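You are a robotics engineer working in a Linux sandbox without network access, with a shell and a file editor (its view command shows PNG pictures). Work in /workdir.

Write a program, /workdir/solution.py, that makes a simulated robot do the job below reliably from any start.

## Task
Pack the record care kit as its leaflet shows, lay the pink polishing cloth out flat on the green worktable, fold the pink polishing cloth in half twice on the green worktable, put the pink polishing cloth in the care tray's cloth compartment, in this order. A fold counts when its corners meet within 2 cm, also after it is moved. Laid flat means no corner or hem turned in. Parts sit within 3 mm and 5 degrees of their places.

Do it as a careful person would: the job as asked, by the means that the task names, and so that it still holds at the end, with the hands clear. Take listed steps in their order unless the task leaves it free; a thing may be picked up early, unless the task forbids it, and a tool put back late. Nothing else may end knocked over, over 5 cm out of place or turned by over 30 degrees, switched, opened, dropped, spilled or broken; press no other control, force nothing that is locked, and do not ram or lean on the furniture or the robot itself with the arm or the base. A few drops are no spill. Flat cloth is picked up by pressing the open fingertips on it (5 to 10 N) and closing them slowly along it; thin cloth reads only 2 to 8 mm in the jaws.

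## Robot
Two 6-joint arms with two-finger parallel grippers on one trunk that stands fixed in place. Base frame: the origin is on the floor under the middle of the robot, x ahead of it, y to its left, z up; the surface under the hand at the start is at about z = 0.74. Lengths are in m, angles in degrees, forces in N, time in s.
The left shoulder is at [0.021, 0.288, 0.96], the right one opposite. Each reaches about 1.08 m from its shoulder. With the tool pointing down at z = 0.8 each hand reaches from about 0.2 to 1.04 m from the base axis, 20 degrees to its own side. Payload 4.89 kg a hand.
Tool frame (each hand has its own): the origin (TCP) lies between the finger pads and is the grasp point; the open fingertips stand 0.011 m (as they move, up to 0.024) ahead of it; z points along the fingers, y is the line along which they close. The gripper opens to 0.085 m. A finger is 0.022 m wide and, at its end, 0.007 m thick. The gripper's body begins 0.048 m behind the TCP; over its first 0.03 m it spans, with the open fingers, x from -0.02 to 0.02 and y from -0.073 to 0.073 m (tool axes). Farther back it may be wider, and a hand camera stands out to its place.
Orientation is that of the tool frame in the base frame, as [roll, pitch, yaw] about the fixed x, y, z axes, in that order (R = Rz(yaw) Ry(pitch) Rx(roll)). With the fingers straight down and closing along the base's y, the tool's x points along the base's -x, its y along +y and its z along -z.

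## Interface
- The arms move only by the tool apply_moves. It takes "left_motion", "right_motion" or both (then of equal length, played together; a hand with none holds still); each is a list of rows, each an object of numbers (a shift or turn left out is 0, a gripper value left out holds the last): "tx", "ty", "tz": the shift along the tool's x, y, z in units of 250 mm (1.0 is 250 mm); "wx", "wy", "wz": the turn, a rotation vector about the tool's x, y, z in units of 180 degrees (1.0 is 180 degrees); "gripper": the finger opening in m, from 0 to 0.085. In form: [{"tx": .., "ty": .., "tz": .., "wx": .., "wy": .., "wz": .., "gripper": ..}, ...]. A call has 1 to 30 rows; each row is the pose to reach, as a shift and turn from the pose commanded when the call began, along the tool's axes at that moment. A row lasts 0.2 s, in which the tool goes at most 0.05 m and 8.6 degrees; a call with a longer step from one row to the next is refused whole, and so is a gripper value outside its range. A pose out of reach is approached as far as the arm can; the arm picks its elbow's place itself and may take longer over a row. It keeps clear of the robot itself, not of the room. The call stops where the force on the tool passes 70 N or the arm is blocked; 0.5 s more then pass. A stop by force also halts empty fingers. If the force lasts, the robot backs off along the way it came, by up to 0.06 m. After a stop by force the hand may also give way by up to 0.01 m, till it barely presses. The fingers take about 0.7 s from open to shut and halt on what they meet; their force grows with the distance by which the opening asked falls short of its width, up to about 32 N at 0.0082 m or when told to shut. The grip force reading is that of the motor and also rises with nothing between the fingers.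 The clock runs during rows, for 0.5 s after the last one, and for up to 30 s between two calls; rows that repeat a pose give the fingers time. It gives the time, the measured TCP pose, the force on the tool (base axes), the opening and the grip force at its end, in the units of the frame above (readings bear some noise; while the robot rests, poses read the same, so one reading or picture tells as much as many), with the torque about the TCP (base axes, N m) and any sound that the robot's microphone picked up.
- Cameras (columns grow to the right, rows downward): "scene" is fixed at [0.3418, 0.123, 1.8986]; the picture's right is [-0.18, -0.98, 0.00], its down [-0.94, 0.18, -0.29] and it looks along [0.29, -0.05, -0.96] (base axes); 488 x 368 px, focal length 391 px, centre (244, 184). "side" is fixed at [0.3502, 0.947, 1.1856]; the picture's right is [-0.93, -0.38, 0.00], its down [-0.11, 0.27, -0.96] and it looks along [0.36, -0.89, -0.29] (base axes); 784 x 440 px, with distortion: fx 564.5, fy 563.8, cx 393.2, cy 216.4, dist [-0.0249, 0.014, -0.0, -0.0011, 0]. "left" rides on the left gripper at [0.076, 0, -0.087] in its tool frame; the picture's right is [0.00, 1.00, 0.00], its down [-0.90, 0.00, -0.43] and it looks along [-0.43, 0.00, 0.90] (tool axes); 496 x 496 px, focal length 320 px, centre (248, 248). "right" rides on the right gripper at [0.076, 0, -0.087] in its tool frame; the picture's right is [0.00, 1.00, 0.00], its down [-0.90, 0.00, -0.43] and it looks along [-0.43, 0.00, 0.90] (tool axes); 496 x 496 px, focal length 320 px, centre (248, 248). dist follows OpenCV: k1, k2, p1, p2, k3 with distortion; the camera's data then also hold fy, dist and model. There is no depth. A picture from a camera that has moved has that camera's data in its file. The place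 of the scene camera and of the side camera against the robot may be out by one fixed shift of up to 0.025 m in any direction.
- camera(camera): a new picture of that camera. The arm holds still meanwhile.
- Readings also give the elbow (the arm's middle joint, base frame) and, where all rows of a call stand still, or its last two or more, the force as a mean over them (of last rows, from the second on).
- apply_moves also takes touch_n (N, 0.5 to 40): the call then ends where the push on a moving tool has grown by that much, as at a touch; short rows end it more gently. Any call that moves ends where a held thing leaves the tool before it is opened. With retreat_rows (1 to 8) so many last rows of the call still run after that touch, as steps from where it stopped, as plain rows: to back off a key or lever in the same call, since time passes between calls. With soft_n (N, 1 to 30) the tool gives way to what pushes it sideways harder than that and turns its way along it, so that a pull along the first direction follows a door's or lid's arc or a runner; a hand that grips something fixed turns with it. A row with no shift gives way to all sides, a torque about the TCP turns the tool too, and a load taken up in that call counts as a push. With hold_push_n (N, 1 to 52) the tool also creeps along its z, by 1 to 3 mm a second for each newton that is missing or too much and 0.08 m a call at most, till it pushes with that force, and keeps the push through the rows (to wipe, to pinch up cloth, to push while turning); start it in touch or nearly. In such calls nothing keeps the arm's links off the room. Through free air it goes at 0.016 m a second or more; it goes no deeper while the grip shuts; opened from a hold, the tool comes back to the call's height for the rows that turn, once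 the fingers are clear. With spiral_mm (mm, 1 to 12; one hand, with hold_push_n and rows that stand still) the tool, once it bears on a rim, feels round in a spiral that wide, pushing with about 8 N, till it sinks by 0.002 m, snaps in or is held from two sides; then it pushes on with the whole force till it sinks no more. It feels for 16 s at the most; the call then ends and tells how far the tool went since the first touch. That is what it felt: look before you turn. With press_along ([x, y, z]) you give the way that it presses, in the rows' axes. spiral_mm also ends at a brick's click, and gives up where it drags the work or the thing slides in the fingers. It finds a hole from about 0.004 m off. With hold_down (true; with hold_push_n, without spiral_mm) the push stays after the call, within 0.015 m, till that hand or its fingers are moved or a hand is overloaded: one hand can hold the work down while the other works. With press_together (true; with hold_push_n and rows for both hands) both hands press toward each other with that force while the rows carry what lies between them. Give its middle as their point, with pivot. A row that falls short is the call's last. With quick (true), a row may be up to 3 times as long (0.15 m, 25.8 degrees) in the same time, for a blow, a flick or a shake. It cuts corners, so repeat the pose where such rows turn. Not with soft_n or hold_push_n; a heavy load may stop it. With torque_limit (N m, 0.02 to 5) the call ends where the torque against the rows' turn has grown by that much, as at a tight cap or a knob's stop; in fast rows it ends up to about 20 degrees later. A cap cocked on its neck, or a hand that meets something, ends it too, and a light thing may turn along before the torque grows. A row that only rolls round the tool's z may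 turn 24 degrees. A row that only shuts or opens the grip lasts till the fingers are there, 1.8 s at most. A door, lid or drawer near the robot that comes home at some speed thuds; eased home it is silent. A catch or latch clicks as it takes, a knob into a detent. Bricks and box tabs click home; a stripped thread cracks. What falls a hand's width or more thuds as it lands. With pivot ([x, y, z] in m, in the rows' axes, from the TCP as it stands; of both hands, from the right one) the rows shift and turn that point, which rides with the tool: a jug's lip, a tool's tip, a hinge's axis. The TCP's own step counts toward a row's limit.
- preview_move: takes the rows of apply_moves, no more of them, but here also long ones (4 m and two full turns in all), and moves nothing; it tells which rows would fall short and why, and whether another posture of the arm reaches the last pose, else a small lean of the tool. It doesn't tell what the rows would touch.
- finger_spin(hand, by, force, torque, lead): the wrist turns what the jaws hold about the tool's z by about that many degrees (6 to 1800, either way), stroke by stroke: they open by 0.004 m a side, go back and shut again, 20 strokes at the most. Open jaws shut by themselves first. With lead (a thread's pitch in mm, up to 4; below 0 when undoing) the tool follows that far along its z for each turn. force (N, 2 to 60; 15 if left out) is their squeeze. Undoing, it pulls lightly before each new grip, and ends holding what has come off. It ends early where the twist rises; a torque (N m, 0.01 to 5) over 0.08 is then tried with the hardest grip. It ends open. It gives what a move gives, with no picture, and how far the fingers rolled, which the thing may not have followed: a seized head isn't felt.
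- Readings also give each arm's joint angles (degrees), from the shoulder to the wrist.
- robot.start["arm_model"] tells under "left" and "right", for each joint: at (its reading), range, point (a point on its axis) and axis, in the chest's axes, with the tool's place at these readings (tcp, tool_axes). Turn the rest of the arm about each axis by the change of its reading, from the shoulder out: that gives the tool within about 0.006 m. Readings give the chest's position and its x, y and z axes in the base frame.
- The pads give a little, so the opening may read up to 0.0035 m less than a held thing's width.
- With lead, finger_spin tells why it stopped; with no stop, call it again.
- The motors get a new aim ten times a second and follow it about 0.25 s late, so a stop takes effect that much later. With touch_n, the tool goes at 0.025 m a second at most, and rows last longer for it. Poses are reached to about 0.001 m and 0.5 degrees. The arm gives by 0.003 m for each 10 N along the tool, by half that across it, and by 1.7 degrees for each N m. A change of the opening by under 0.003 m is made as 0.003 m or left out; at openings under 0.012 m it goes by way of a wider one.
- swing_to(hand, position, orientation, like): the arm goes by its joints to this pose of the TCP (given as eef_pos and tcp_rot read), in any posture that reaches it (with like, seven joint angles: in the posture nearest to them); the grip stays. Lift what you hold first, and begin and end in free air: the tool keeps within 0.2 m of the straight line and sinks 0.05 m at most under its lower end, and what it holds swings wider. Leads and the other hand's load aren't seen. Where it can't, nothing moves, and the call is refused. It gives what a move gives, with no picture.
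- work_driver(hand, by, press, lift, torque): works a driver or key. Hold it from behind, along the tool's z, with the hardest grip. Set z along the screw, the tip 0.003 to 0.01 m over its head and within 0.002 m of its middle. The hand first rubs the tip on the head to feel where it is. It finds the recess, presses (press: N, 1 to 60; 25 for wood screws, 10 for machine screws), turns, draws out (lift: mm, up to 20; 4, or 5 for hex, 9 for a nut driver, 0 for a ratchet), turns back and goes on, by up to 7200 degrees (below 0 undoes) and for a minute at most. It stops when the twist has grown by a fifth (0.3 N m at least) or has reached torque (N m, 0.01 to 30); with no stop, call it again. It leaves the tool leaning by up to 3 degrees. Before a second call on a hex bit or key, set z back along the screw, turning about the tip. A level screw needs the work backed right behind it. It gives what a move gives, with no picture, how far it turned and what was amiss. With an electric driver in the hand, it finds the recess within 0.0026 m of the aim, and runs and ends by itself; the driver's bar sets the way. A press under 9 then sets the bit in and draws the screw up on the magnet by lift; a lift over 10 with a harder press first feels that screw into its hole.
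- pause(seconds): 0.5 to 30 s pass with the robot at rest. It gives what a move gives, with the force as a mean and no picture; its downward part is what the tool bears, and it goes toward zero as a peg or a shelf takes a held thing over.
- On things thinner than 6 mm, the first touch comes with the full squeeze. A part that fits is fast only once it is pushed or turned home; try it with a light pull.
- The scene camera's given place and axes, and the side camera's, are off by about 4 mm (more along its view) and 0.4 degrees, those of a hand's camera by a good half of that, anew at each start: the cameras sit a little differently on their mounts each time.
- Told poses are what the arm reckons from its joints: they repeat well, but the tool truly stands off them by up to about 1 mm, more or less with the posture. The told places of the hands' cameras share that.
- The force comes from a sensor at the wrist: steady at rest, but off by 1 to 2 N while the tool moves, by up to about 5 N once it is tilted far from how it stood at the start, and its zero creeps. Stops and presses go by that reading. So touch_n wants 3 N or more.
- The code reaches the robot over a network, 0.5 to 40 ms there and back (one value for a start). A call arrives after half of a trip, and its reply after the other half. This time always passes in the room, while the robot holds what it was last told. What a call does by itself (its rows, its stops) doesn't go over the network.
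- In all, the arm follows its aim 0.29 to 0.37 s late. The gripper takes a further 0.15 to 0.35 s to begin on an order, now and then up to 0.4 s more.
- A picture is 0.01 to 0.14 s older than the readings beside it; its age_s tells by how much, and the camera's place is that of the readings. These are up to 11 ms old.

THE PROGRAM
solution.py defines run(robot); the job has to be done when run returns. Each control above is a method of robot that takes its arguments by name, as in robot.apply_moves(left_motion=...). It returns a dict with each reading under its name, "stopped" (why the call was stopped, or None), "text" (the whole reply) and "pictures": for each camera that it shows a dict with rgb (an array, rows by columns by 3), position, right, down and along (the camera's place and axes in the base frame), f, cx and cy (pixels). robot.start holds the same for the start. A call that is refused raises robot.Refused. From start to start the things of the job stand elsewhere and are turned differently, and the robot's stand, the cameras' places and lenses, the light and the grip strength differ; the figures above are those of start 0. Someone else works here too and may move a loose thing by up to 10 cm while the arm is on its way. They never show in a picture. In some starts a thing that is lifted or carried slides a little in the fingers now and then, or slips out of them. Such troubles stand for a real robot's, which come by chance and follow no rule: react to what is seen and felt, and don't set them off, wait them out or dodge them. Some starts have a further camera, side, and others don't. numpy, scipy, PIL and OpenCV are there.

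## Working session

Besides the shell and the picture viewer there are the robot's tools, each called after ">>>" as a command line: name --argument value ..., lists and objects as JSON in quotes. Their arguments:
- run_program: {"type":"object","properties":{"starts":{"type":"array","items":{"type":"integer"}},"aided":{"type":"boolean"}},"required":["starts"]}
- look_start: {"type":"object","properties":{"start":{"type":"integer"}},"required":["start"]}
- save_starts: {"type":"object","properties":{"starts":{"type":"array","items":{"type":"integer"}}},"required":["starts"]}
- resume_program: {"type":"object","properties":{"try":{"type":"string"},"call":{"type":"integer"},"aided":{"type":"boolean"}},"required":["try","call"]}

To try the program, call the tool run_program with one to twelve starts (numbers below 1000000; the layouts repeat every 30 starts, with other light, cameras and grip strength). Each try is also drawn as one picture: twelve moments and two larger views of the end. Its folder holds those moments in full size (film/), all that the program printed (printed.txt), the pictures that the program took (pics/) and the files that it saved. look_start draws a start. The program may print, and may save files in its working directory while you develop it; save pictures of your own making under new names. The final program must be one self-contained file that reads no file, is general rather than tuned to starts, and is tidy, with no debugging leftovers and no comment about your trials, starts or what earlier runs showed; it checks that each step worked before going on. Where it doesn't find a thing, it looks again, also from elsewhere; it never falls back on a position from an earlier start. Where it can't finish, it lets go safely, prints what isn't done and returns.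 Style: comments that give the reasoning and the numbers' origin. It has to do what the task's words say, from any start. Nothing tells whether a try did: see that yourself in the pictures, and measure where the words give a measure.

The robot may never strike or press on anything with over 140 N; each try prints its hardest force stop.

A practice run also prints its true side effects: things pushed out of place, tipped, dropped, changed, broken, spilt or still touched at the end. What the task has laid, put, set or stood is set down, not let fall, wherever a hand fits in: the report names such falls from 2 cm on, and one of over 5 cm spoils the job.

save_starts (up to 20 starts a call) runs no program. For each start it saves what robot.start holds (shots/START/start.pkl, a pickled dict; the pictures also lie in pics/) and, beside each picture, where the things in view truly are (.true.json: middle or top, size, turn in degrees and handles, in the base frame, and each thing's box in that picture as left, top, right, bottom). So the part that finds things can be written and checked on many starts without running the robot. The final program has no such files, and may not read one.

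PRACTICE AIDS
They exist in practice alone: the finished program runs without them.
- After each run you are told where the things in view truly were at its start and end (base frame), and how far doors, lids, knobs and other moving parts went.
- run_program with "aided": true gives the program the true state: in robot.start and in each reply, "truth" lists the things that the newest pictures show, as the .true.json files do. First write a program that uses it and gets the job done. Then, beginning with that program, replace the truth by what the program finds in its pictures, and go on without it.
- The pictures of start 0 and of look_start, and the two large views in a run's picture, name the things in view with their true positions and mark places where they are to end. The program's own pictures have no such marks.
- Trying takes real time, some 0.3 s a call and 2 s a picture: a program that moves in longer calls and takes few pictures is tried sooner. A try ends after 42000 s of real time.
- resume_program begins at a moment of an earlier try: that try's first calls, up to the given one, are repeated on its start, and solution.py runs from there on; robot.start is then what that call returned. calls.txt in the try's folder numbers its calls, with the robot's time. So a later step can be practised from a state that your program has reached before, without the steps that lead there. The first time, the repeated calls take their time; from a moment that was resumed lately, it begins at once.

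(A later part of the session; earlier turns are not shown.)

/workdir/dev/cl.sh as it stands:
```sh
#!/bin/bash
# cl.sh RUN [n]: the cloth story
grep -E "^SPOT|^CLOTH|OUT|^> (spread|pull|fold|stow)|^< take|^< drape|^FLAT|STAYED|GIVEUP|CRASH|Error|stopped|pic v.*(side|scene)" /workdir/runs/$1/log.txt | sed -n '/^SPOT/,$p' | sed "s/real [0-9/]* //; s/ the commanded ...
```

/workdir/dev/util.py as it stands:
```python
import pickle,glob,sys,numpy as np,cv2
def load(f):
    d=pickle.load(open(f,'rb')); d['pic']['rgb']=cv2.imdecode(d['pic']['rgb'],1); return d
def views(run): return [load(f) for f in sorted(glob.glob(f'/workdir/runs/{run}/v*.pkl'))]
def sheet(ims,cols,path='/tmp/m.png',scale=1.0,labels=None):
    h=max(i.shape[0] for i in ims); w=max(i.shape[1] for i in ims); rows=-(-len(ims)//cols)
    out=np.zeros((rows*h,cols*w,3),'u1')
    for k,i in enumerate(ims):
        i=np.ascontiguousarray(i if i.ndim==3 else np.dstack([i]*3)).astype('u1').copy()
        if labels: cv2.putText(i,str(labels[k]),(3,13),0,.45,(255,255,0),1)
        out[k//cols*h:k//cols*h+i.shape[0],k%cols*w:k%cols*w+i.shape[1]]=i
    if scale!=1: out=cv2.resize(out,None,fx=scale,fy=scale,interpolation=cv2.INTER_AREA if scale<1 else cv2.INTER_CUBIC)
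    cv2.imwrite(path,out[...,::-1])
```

View /tmp/m.png

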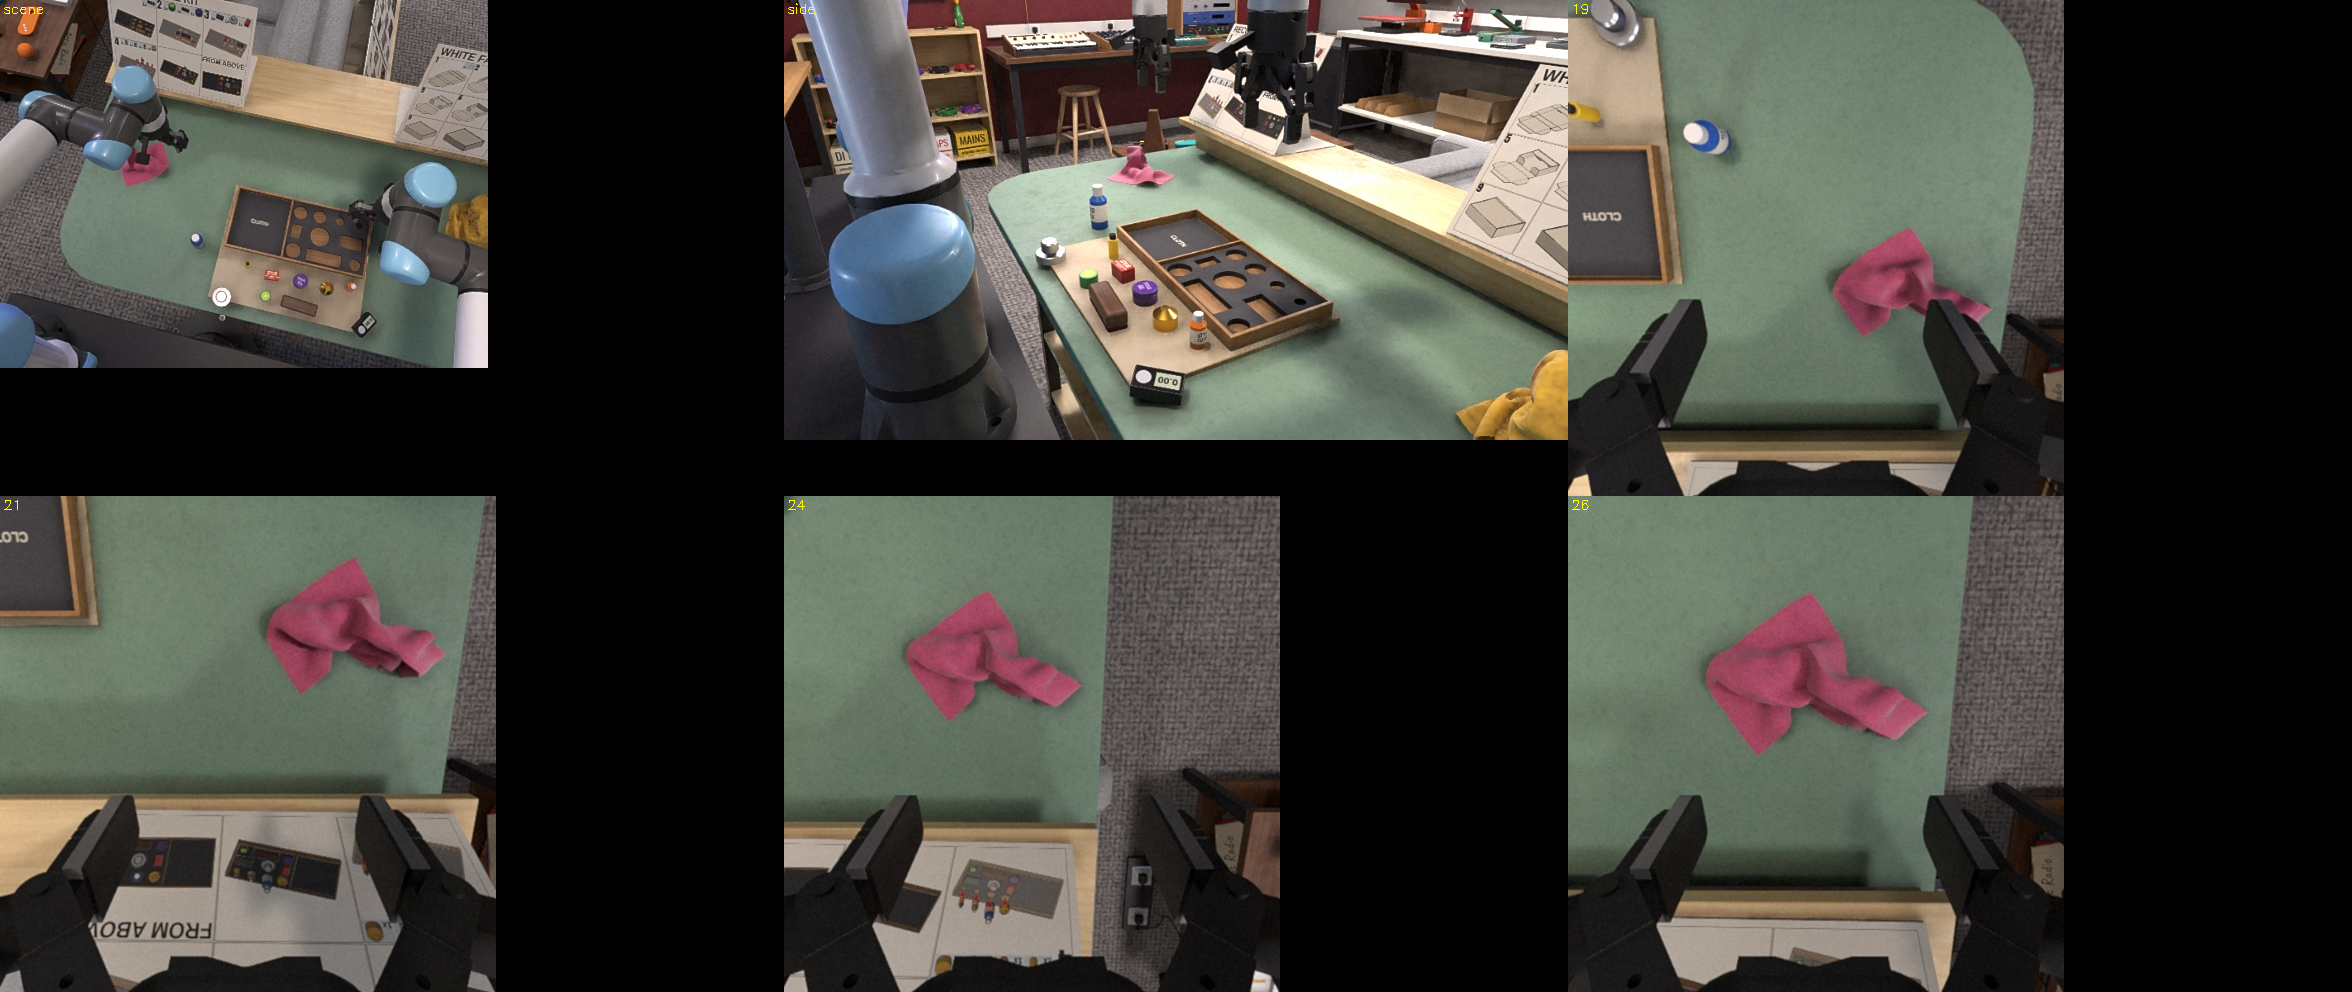

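```bash
cd /workdir; for s in 0 7 10 12 14; do echo == $s; dev/cl.sh 034_start$s 1,200 160 | grep -v "pic v" | grep -v letgo | sed -n 1,24p; done
```

```text
== 0
SPOT [0.725 0.22 ] 0.985 [0.72, -0.18, 0.74]
CLOTH see 811,411,1 788,335,1 833,230,1 701,235,32 open 0.26 top 53 d 79 114 136 210 x 182 136
  OUT sides [ 44. 201.  85. 207.] area 0.236 True corners 831,230:0.70*2 805,409:0.61*0 843,383:0.53 690,247:0.39 751,190:0.20 698,229:0.09*3
> pull ([0.831 0.23 ],[ 0.981 -0.193],0.6972)
< take  -> True
CLOTH see 800,284,15 752,265,1 629,86,23 601,174,30 open 0.27 top 40 d 53 218 93 228 x 262 179
  OUT sides [ 62. 216.  98. 260.] area 0.254 True corners 816,259:0.49 763,299:0.48 599,125:0.26 601,194:0.14 802,285:0.09*0 594,171:0.07*3
> spread {left,right},{left,right},[1. 0.]
< take  -> True
 [43] apply 15 {'touch_n': 3} t 74.8 stopped in row 7 (left hand): the force on the tool changed by as much as was asked; the commanded pose now lies on the row
CLOTH hanging 522,336,313 535,263,144 579,58,239 523,178,226 open 0.17 top 317 d 185 230 133 180 x 293 119
< drape (left,right),[1. 0.],0.25,0.04 -> False
CLOTH see 823,337,40 695,261,21 791,46,1 747,169,2 open 0.54 top 40 d 150 236 131 188 x 295 107
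  OUT sides [263. 171. 248.  83.] area 0.522 True corners 787,47:0.80*2 860,85:0.55 864,314:0.18 697,283:0.16 848,350:0.12
> spread {left,right},{left,right},[-1. -0.]
< take  -> True
CLOTH see 821,342,3 753,291,27 810,64,5 886,143,2 open 0.3 top 42 d 88 235 110 209 x 278 201
  OUT sides [256.  74. 253.  54.] area 0.278 True corners 818,340:0.85*0 810,65:0.24*2 854,86:0.19 879,148:0.18*3 755,315:0.11 791,335:0.10
> pull ([0.854 0.086],[ 0.716 -0.698],0.1922)
< take  -> True
CLOTH see 862,188,3 785,212,34 617,125,1 693,58,2 open 0.28 top 42 d 86 192 101 213 x 253 182
  OUT sides [ 70. 247.  13. 276.] area 0.277 True corners 858,187:0.86*0 691,58:0.75*3 798,229:0.22 622,142:0.22 839,210:0.13 645,76:0.07
> pull ([0.858 0.187],[ 0.996 -0.095],0.8646)
< take  -> True
== 7
SPOT [0.795 0.31 ] 0.985 [0.72, -0.08, 0.74]
CLOTH see 802,539,1 857,484,1 927,426,1 761,377,1 open 0.28 top 50 d 78 91 173 167 x 169 144
  OUT sides [ 52. 184. 133. 213.] area 0.268 True corners 760,377:0.61*3 857,548:0.58 803,552:0.30 927,423:0.27*2 891,332:0.25 869,329:0.22
> pull ([0.76  0.377],[-0.997 -0.073],0.61)
< take  -> True
CLOTH see 719,417,1 770,476,1 908,284,1 678,177,2 open 0.7 top 38 d 78 236 254 243 x 231 313
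  OUT sides [236. 127. 247. 253.] area 0.697 True corners 908,283:0.80*2 658,426:0.70 772,477:0.65*1 708,453:0.15 677,178:0.15*3 869,344:0.03
> pull ([0.908 0.283],[ 0.979 -0.203],0.7987)
< take  -> True
CLOTH see 805,449,1 965,438,1 928,361,16 966,386,8 open 0.26 top 75 d 160 87 46 173 x 152 52
  OUT sides [ 91. 133. 131. 123.] area 0.258 True corners 806,449:0.82*0 890,318:0.47 934,469:0.21 969,421:0.15 969,387:0.15*3 815,367:0.14
> pull ([0.89  0.318],[ 0.275 -0.961],0.4661)
< take  -> True
CLOTH see 699,332,1 838,263,1 788,181,1 773,147,2 open 0.28 top 77 d 155 96 37 199 x 175 133
  OUT sides [155. 143.  97. 131.] area 0.271 True corners 700,333:0.96*0 694,184:0.46 831,237:0.30 670,264:0.17 778,148:0.14*3 782,311:0.12
> spread {left,right},{left,right},[-1. -0.]
< take  -> True
CLOTH see 741,332,19 768,245,3 806,164,1 787,135,1 open 0.21 top 65 d 92 89 35 203 x 181 112
  OUT sides [165. 145.  86.  92.] area 0.207 True corners 717,188:0.49 745,332:0.36*0 838,195:0.17 806,168:0.16*2 787,306:0.13 817,271:0.13
> spread {left,right},{left,right},[-1. -0.]
< take  -> True
CLOTH see 768,341,1 799,244,3 776,163,1 754,128,1 open 0.24 top 71 d 102 84 41 213 x 178 124
  OUT sides [ 71. 204.  18. 183.] area 0.237 True corners 764,336:0.45*0 826,169:0.35 714,203:0.24 827,301:0.22 841,248:0.15 779,167:0.09*2
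> pull ([0.826 0.169],[ 0.603 -0.798],0.3482)
== 10
SPOT [0.735 0.23 ] 0.985 [0.67, -0.23, 0.74]
CLOTH see 754,420,1 775,334,1 814,240,1 793,354,20 open 0.25 top 56 d 89 102 117 79 x 190 33
  OUT sides [166.  44. 207.  70.] area 0.233 True corners 774,192:0.73 751,417:0.46*0 814,235:0.42*2 795,397:0.34 694,325:0.28 802,279:0.14
> pull ([0.774 0.192],[ 0.171 -0.985],0.7322)
< take  -> True
CLOTH see 698,332,1 756,283,1 688,94,1 769,204,1 open 0.35 top 45 d 76 201 137 146 x 238 80
  OUT sides [ 65. 240.  59. 237.] area 0.342 True corners 689,92:0.75*2 797,182:0.54 697,328:0.39*0 634,102:0.28 764,320:0.25 765,288:0.13*1
> spread {left,right},{left,right},[-1. -0.]
< take  -> True
CLOTH see 781,327,16 841,248,1 792,104,1 798,193,1 open 0.34 top 47 d 100 152 89 136 x 224 70
  OUT sides [ 74. 239.  49. 220.] area 0.326 True corners 739,97:0.42 861,304:0.25 874,214:0.23 795,329:0.18 830,118:0.15 834,324:0.09
> spread {left,right},{left,right},[1. 0.]
< take  -> True
 [59] apply 15 {'touch_n': 3} t 110.7 stopped in row 6 (left hand): the force on the tool changed by as much as was asked; the commanded pose now lies on the ro
CLOTH hanging 515,329,296 534,296,182 577,131,252 550,206,195 open 0.18 top 331 d 120 184 98 163 x 212 92
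< drape (left,right),[1. 0.],0.25,0.04 -> False
CLOTH see 782,310,12 691,295,6 792,134,1 728,211,1 open 0.5 top 33 d 92 190 100 113 x 177 92
  OUT sides [272. 160. 199.  83.] area 0.496 True corners 693,294:0.67*1 828,76:0.50 839,354:0.49 748,105:0.20 856,318:0.09
> spread {left,right},{left,right},[-1. -0.]
< take  -> True
CLOTH see 777,341,1 752,287,11 822,132,2 746,158,1 open 0.34 top 51 d 60 170 80 186 x 214 130
  OUT sides [275.  80. 211.  67.] area 0.337 True corners 777,339:0.65*0 749,156:0.63*3 729,282:0.39 840,293:0.23 862,60:0.12 776,118:0.08
> spread {left,right},{left,right},[-1. -0.]
< take  -> True
== 12
SPOT [0.7  0.39] 0.885 [0.57, -0.13, 0.74]
CLOTH see 546,527,3 581,445,1 633,349,1 474,373,1 open 0.3 top 64 d 89 109 161 170 x 198 129
  OUT sides [ 53. 192. 140. 218.] area 0.297 True corners 635,350:0.59*2 452,362:0.45 595,513:0.42 575,290:0.29 544,531:0.21*0 474,402:0.11
> spread {left,right},{left,right},[1. 0.]
< take  -> True
 [31] apply 17 {'touch_n': 3} t 47.2 stopped in row 10 (right hand): the force on the tool changed by as much as was asked; the commanded pose now lies on the r
CLOTH hanging 505,543,287 515,439,148 545,230,230 512,359,219 open 0.14 top 329 d 174 227 134 196 x 321 107
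< drape (left,right),[1. 0.],0.25,0.04 -> False
CLOTH see 670,552,14 638,435,1 671,224,1 632,352,3 open 0.49 top 31 d 122 214 134 204 x 328 83
  OUT sides [297.  31. 338.  90.] area 0.491 True corners 669,224:0.82*2 668,564:0.42 749,264:0.39 609,475:0.29 615,356:0.03 633,304:0.03
> spread {left,right},{left,right},[-1. -0.]
< take  -> False
CLOTH see 668,551,12 641,429,1 670,222,1 621,345,3 open 0.51 top 29 d 125 209 132 211 x 329 86
  OUT sides [298.  32. 334.  88.] area 0.501 True corners 672,224:0.66*2 666,561:0.49*0 750,262:0.33 614,470:0.21 606,349:0.10
> spread {left,right},{left,right},[-1. -0.]
 [60] apply 6 {'hold_push_n': 7.0} t 94.3 stopped in row 4 (left hand): the held thing left the tool; 
< take  -> True
CLOTH see 672,553,13 641,429,1 672,221,1 621,345,3 open 0.51 top 28 d 128 210 134 214 x 332 86
  OUT sides [300.  31. 339.  89.] area 0.506 True corners 673,224:0.65*2 670,564:0.51*0 750,262:0.34 614,472:0.25 699,559:0.14 607,349:0.08
> spread {left,right},{left,right},[-1. -0.]
 [76] apply 6 {'hold_push_n': 7.0} t 120.1 stopped in row 3 (right hand): the held thing left the tool; 
< take  -> True
CLOTH see 670,552,12 646,427,1 672,221,1 620,345,3 open 0.51 top 28 d 128 208 134 213 x 331 86
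  OUT sides [299.  32. 337.  90.] area 0.502 True corners 672,224:0.61*2 668,562:0.53*0 750,263:0.33 616,472:0.23 698,558:0.15 606,351:0.11
== 14
SPOT [0.74  0.315] 0.9450000000000001 [0.62, -0.18, 0.74]
CLOTH see 638,427,1 691,357,1 776,324,1 628,289,1 open 0.28 top 62 d 88 91 152 138 x 172 93
  OUT sides [ 49. 181. 139. 208.] area 0.274 True corners 776,321:0.67*2 632,441:0.63 619,264:0.43 756,239:0.35 681,440:0.24 692,420:0.10
> spread {left,right},{left,right},[-1. -0.]
< take  -> True
CLOTH see 682,419,4 724,388,1 710,221,1 651,268,11 open 0.29 top 49 d 52 168 76 154 x 200 141
  OUT sides [ 83. 227.  62. 223.] area 0.286 True corners 647,206:0.54 756,434:0.41 631,370:0.36 674,434:0.30 706,217:0.29*2 631,258:0.07
> spread {left,right},{left,right},[1. 0.]
 [43] apply 6 {'hold_push_n': 7.0} t 68.6 stopped in row 3 (right hand): the held thing left the tool; 
< take  -> True
CLOTH hanging 683,421,2 724,388,1 710,221,1 651,268,11 open 0.29 top 48 d 53 168 76 157 x 202 141
< drape (left,right),[1. 0.],0.25,0.04 -> False
CLOTH see 683,421,2 724,388,1 710,221,1 651,268,11 open 0.29 top 48 d 53 168 76 157 x 202 141
  OUT sides [ 83. 228.  63. 225.] area 0.284 True corners 646,208:0.69 629,371:0.39 754,436:0.35 706,218:0.32*2 667,436:0.16 631,263:0.13
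> spread {left,right},{left,right},[1. 0.]
 [63] apply 6 {'hold_push_n': 7.0} t 100.8 stopped in row 3 (left hand): the held thing left the tool; 
< take  -> True
CLOTH hanging 683,421,2 724,388,1 710,222,1 651,268,11 open 0.29 top 47 d 53 167 75 157 x 201 141
< drape (left,right),[1. 0.],0.25,0.04 -> False
CLOTH see 683,421,2 724,388,1 710,222,1 651,268,11 open 0.29 top 47 d 53 167 75 157 x 201 141
  OUT sides [ 83. 229.  64. 224.] area 0.284 True corners 646,208:0.68 629,371:0.41 754,437:0.34 706,218:0.30*2 672,434:0.16 628,260:0.12
> spread {left,right},{left,right},[1. 0.]
 [83] apply 6 {'hold_push_n': 7.0} t 132.9 stopped in row 3 (left hand): the held thing left the tool; 
< take  -> True
```

```bash
cd /workdir; for s in 16 19 28; do echo == $s; dev/cl.sh 034_start$s 1,200 160 | grep -v "pic v" | grep -v letgo | sed -n 1,24p; done; cd dev; python - <<'E'
from util import *
import glob,pickle
ims=[];lab=[]
for s in (0,2,3,6,7,10,12,14,16,19,23,28):
    R=f'/workdir/runs/034_start{s}/'
    # first 'see' picture
    for k in range(8,13):
        d=load(R+f'v{k:03d}.pkl')
        if 'see' in d['tag'] or k==10:
            pass
    d=load(R+'v010.pkl'); ims.append(d['pic']['rgb'][40:340,100:400]); lab.append(f"{s} {d['tag']}")
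sheet(ims,6,scale=1.0,labels=lab)
E
```

```text
== 16
SPOT [0.74 0.32] 0.985 [0.77, -0.18, 0.74]
CLOTH see 852,467,1 892,393,1 991,353,2 855,368,1 open 0.28 top 61 d 84 107 137 99 x 180 45
  OUT sides [173.  50. 209. 104.] area 0.288 True corners 991,348:0.33*2 906,485:0.33 942,408:0.16 845,385:0.09 854,481:0.08
> pull ([0.991 0.348],[0.927 0.375],0.3328)
> pull ([0.991 0.348],[0.927 0.375],0.3328)
> pull ([0.906 0.485],[0.548 0.836],0.3285)
> pull ([0.942 0.408],[ 0.988 -0.152],0.1569)
> pull ([0.845 0.385],[-0.881  0.473],0.09003)
< take  -> True
CLOTH see 847,467,1 901,423,1 941,437,1 889,439,16 open 0.22 top 47 d 70 42 54 53 x 99 25
  OUT sides [ 88. 112.  95. 139.] area 0.201 True corners 817,484:0.74 833,529:0.44 915,543:0.31 988,494:0.31 858,421:0.18 921,423:0.07
> pull ([0.817 0.484],[-0.942 -0.336],0.7412)
< take  -> True
CLOTH see 893,445,9 849,425,3 873,526,1 961,447,2 open 0.21 top 59 d 49 104 118 68 x 84 114
  OUT sides [145. 111. 123.  70.] area 0.213 True corners 848,424:0.70*1 900,389:0.54 861,532:0.35 1004,442:0.27 969,420:0.21 997,486:0.17
> pull ([0.9   0.389],[-0.038 -0.999],0.536)
< take  -> True
CLOTH see 672,236,10 630,244,3 733,309,1 778,198,20 open 0.23 top 60 d 43 122 121 113 x 96 156
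  OUT sides [165. 126. 159.  34.] area 0.229 True corners 727,324:0.71 632,242:0.49*1 763,153:0.35 628,192:0.30 790,172:0.19
> spread {left,right},{left,right},[-1. -0.]
< take  -> True
CLOTH see 774,237,24 700,267,1 786,327,4 743,334,23 open 0.24 top 53 d 83 105 48 102 x 93 83
  OUT sides [106. 138.  71. 182.] area 0.232 True corners 800,215:0.76 732,175:0.29 847,318:0.27 684,218:0.20 745,339:0.08*3 768,345:0.03
> pull ([0.8   0.215],[ 0.993 -0.118],0.7632)
== 19
SPOT [0.735 0.315] 0.985 [0.67, -0.08, 0.74]
CLOTH see 735,582,4 722,470,1 798,374,3 633,437,1 open 0.32 top 53 d 113 122 177 177 x 217 95
  OUT sides [216. 195. 146.  80.] area 0.313 True corners 614,427:0.43 796,369:0.35*2 733,583:0.24*0 636,456:0.13 768,407:0.03
> pull ([0.614 0.427],[-1.    -0.029],0.4307)
< take  -> True
CLOTH see 626,446,1 703,463,1 781,344,1 631,196,1 open 0.53 top 32 d 79 142 211 250 x 186 277
  OUT sides [204. 125. 263. 150.] area 0.524 True corners 577,448:0.71 701,463:0.53*1 784,344:0.44*2 626,186:0.27*3 730,357:0.02
> spread {left,right},{left,right},[-1. -0.]
< take  -> True
CLOTH see 745,437,20 740,455,4 767,255,1 693,202,2 open 0.31 top 43 d 25 202 91 241 x 184 257
  OUT sides [ 79. 264.  67. 254.] area 0.317 True corners 781,456:0.75 761,198:0.48 704,457:0.45 697,190:0.36
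> pull ([0.761 0.198],[ 0.589 -0.808],0.4829)
< take  -> True
CLOTH see 759,389,6 743,434,2 729,217,1 612,203,1 open 0.36 top 40 d 48 217 118 237 x 175 266
  OUT sides [ 90. 272.  68. 260.] area 0.348 True corners 728,218:0.77*2 743,436:0.61*1 813,379:0.49 596,204:0.46 651,166:0.45
> spread {left,right},{left,right},[1. 0.]
< take  -> True
 [73] apply 15 {'touch_n': 3} t 126.5 stopped in row 7 (right hand): the force on the tool changed by as much as was asked; the commanded pose now lies on the r
CLOTH hanging 535,415,204 555,465,229 546,228,152 545,192,251 open 0.17 top 316 d 59 249 105 228 x 194 274
< drape (left,right),[1. 0.],0.25,0.04 -> False
CLOTH see 705,405,1 729,441,1 652,238,2 722,181,1 open 0.4 top 38 d 43 217 90 225 x 175 260
  OUT sides [104. 252.  60. 270.] area 0.385 True corners 652,238:0.87*2 708,171:0.70 787,437:0.41 682,425:0.32 726,457:0.29 764,167:0.07
> spread {left,right},{left,right},[-1. -0.]
< take  -> True
== 28
SPOT [0.75 0.26] 0.985 [0.67, -0.13, 0.74]
CLOTH see 705,526,1 757,467,3 851,405,1 665,339,1 open 0.35 top 55 d 79 113 197 191 x 190 158
  OUT sides [194. 195. 139. 111.] area 0.331 True corners 663,339:0.73*3 850,404:0.59*2 700,533:0.25*0 687,472:0.18 678,399:0.15 807,413:0.11
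> pull ([0.663 0.339],[-0.887 -0.462],0.7252)
< take  -> True
 [28] apply 9  t 42.2 stopped in row 4 (left hand): the held thing left the tool; 
CLOTH see 705,526,1 757,467,3 851,406,1 668,327,1 open 0.35 top 51 d 79 112 199 202 x 189 166
  OUT sides [194. 207. 137. 111.] area 0.336 True corners 664,327:0.64*3 851,405:0.56*2 703,530:0.22*0 788,296:0.21 673,387:0.14 689,467:0.14
> pull ([0.664 0.327],[-0.851 -0.524],0.6415)
< take  -> True
 [42] apply 11  t 65.0 stopped in row 4 (left hand): the held thing left the tool; 
CLOTH see 705,526,1 757,467,4 851,406,1 668,314,1 open 0.37 top 50 d 79 112 205 215 x 189 177
  OUT sides [194. 220. 135. 114.] area 0.353 True corners 664,315:0.67*3 850,405:0.59*2 789,295:0.22 703,531:0.21*0 805,413:0.12 749,502:0.10
> pull ([0.664 0.315],[-0.787 -0.618],0.6738)
< take  -> False
CLOTH see 705,526,1 757,467,4 851,407,1 673,306,1 open 0.37 top 49 d 79 112 205 222 x 188 182
  OUT sides [194. 227. 130. 119.] area 0.360 True corners 669,306:0.69*3 850,406:0.62*2 792,292:0.36 701,531:0.21*0 748,507:0.10 808,413:0.10
> pull ([0.669 0.306],[-0.738 -0.675],0.6926)
< take  -> False
CLOTH see 705,526,1 757,467,4 851,407,1 673,302,1 open 0.37 top 49 d 79 112 207 226 x 188 185
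  OUT sides [194. 230. 128. 121.] area 0.366 True corners 670,302:0.65*3 850,406:0.56*2 793,292:0.33 697,534:0.22*0 806,413:0.11 747,506:0.10
> pull ([0.793 0.292],[ 0.196 -0.981],0.3324)
< take  -> True
CLOTH see 729,399,7 761,341,2 749,128,1 584,202,1 open 0.44 top 41 d 66 213 181 245 x 272 225
```

View /tmp/m.png

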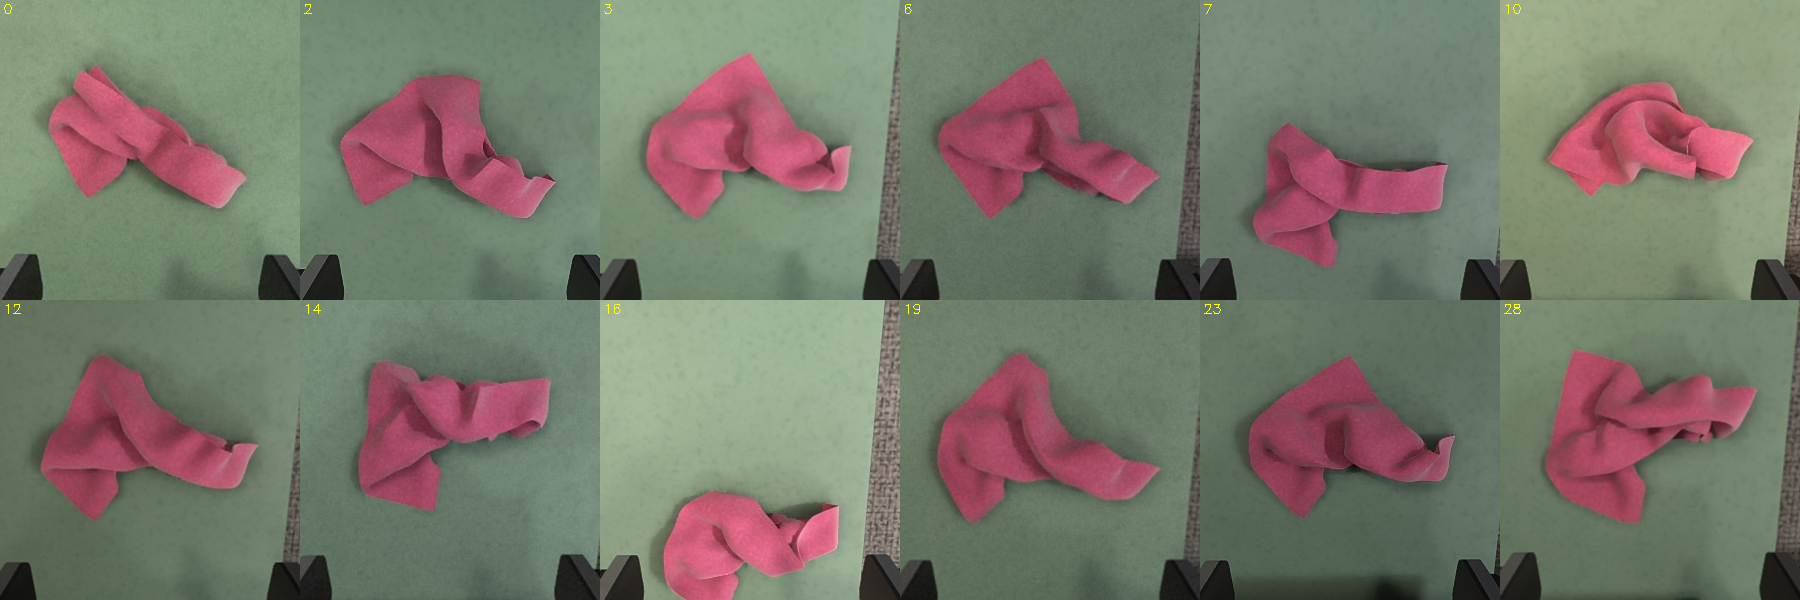

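```bash
cd /workdir; grep -n "" runs/034_start28/log.txt | sed -n '/SPOT/,$p' | sed -n 4,48p | sed 's/real [0-9/]* //' | cut -c1-220
```

```text
24:CLOTH see 705,526,1 757,467,3 851,405,1 665,339,1 open 0.35 top 55 d 79 113 197 191 x 190 158
25:  OUT sides [194. 195. 139. 111.] area 0.331 True corners 663,339:0.73*3 850,404:0.59*2 700,533:0.25*0 687,472:0.18 678,399:0.15 807,413:0.11
26:> pull ([0.663 0.339],[-0.887 -0.462],0.7252)
27: [23] apply 4 {'quick': True} t 28.5  ('l', [0.6732, 0.3441, 0.8896], [-179.9, 0.1, -152.2], [0.1, 0.1, 0.1], 0.0564)
28: [24] apply 3  t 29.8  ('l', [0.6733, 0.3443, 0.79], [-179.9, 0.0, -152.3], [0.3, 0.0, 0.3], 0.0564)
29: [25] apply 4  t 31.3  ('l', [0.6733, 0.3443, 0.7599], [-180.0, 0.0, -152.8], [0.2, -1.0, 2.0], 0.0564)
30: [26] apply 6 {'hold_push_n': 7.0} t 39.6  ('l', [0.6735, 0.3445, 0.764], [-180.0, 0.0, -152.8], [-1.6, -0.8, 8.1], 0.0017)
31: [27] apply 2  t 40.7  ('l', [0.6732, 0.3444, 0.7697], [-180.0, 0.0, -152.8], [0.2, -0.2, -0.3], 0.0012)
32:< take  -> True
33: [28] apply 9  t 42.2 stopped in row 4 (left hand): the held thing left the tool; the commanded pose is now the measured one ('l', [0.6628, 0.2572, 0.7756], [179.8, 0.2, -124.8], [0.3, -0.2, -0.1], 0.0) stopped in row
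34: [29] pic v011 scene pull:([0.663 0.339],[-0.887 -
35:CLOTH letgo 705,526,1 757,467,3 851,406,1 668,327,1 open 0.35 top 51 d 79 112 199 202 x 189 166
36: [30] apply 1  t 43.7  ('l', [0.6628, 0.2572, 0.7756], [179.9, 0.2, -124.8], [0.1, -0.1, -0.2], 0.0247)
37: [31] apply 3  t 45.0  ('l', [0.6628, 0.2569, 0.8257], [179.9, 0.2, -124.8], [-0.2, 0.1, -0.5], 0.0247)
38:< pull ([0.663 0.339],[-0.887 -0.462],0.7252) -> True
39: [32] apply 2  t 46.1  ('l', [0.6627, 0.257, 0.8898], [179.9, 0.2, -124.8], [-0.4, -0.5, -0.5], 0.0247)
40: [33] apply 5 {'quick': True} t 47.8  ('l', [0.705, 0.28, 0.9991], [-180.0, -12.0, -179.9], [0.2, 0.1, -0.4], 0.0852)
41: [34] pic v012 left 
42: [35] apply 4 {'quick': True} t 49.5  ('l', [0.8006, 0.4189, 1.0585], [-180.0, -12.0, -179.8], [-0.6, -0.7, 0.2], 0.0852)
43: [36] pic v013 left 
44:CLOTH see 705,526,1 757,467,3 851,406,1 668,327,1 open 0.35 top 51 d 79 112 199 202 x 189 166
45:  OUT sides [194. 207. 137. 111.] area 0.336 True corners 664,327:0.64*3 851,405:0.56*2 703,530:0.22*0 788,296:0.21 673,387:0.14 689,467:0.14
46:> pull ([0.664 0.327],[-0.851 -0.524],0.6415)
47: [37] apply 5 {'quick': True} t 51.3  ('l', [0.6732, 0.3331, 0.8898], [179.9, -0.1, -148.5], [0.1, 0.1, 0.3], 0.0559)
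48: [38] apply 3  t 52.6  ('l', [0.6743, 0.333, 0.7897], [179.9, -0.1, -148.6], [-0.1, -0.6, 0.0], 0.0559)
49: [39] apply 4  t 54.1  ('l', [0.6741, 0.3329, 0.7598], [-179.9, 0.2, -148.1], [0.2, -0.5, 1.3], 0.0559)
50: [40] apply 6 {'hold_push_n': 7.0} t 62.6  ('l', [0.674, 0.3325, 0.7642], [180.0, 0.0, -148.1], [-1.8, 0.0, 8.1], 0.0012)
51: [41] apply 2  t 63.7  ('l', [0.6737, 0.3328, 0.7693], [180.0, 0.0, -148.1], [0.1, 0.0, -0.3], 0.0019)
52:< take  -> True
53: [42] apply 11  t 65.0 stopped in row 4 (left hand): the held thing left the tool; the commanded pose is now the measured one ('l', [0.6737, 0.3328, 0.883], [-179.9, 0.2, -148.1], [0.1, -0.7, -0.2], 0.0) stopped in ro
54: [43] pic v014 scene pull:([0.664 0.327],[-0.851 -
55:CLOTH letgo 705,526,1 757,467,4 851,406,1 668,314,1 open 0.37 top 50 d 79 112 205 215 x 189 177
56: [44] apply 1  t 66.3  ('l', [0.6738, 0.3327, 0.8832], [-179.9, 0.1, -148.1], [0.0, 0.0, -0.3], 0.0247)
57: [45] apply 2  t 67.4  ('l', [0.6737, 0.3327, 0.933], [-179.9, 0.2, -148.1], [-0.1, -0.3, -0.6], 0.0247)
58:< pull ([0.664 0.327],[-0.851 -0.524],0.6415) -> True
59: [46] apply 4 {'quick': True} t 69.0  ('l', [0.7945, 0.2388, 0.999], [180.0, -12.2, 180.0], [-0.6, 0.2, -0.1], 0.0847)
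60: [47] pic v015 left 
61: [48] apply 4 {'quick': True} t 70.5  ('l', [0.8005, 0.4056, 1.0592], [-179.8, -12.1, -179.9], [0.3, -0.7, 0.5], 0.0847)
62: [49] pic v016 left 
63:CLOTH see 705,526,1 757,467,4 851,406,1 668,314,1 open 0.37 top 50 d 79 112 205 215 x 189 177
64:  OUT sides [194. 220. 135. 114.] area 0.353 True corners 664,315:0.67*3 850,405:0.59*2 789,295:0.22 703,531:0.21*0 805,413:0.12 749,502:0.10
65:> pull ([0.664 0.315],[-0.787 -0.618],0.6738)
66: [50] apply 5 {'quick': True} t 72.3  ('l', [0.6729, 0.3218, 0.889], [-180.0, 0.2, -141.9], [0.3, -0.3, 0.3], 0.0559)
67: [51] apply 3  t 73.6  ('l', [0.673, 0.3218, 0.7899], [-180.0, 0.1, -141.9], [-0.1, -0.5, 0.3], 0.0559)
68: [52] apply 4  t 75.1  ('l', [0.673, 0.3222, 0.7598], [-180.0, 0.1, -141.9], [0.4, 0.0, 1.7], 0.0559)
```

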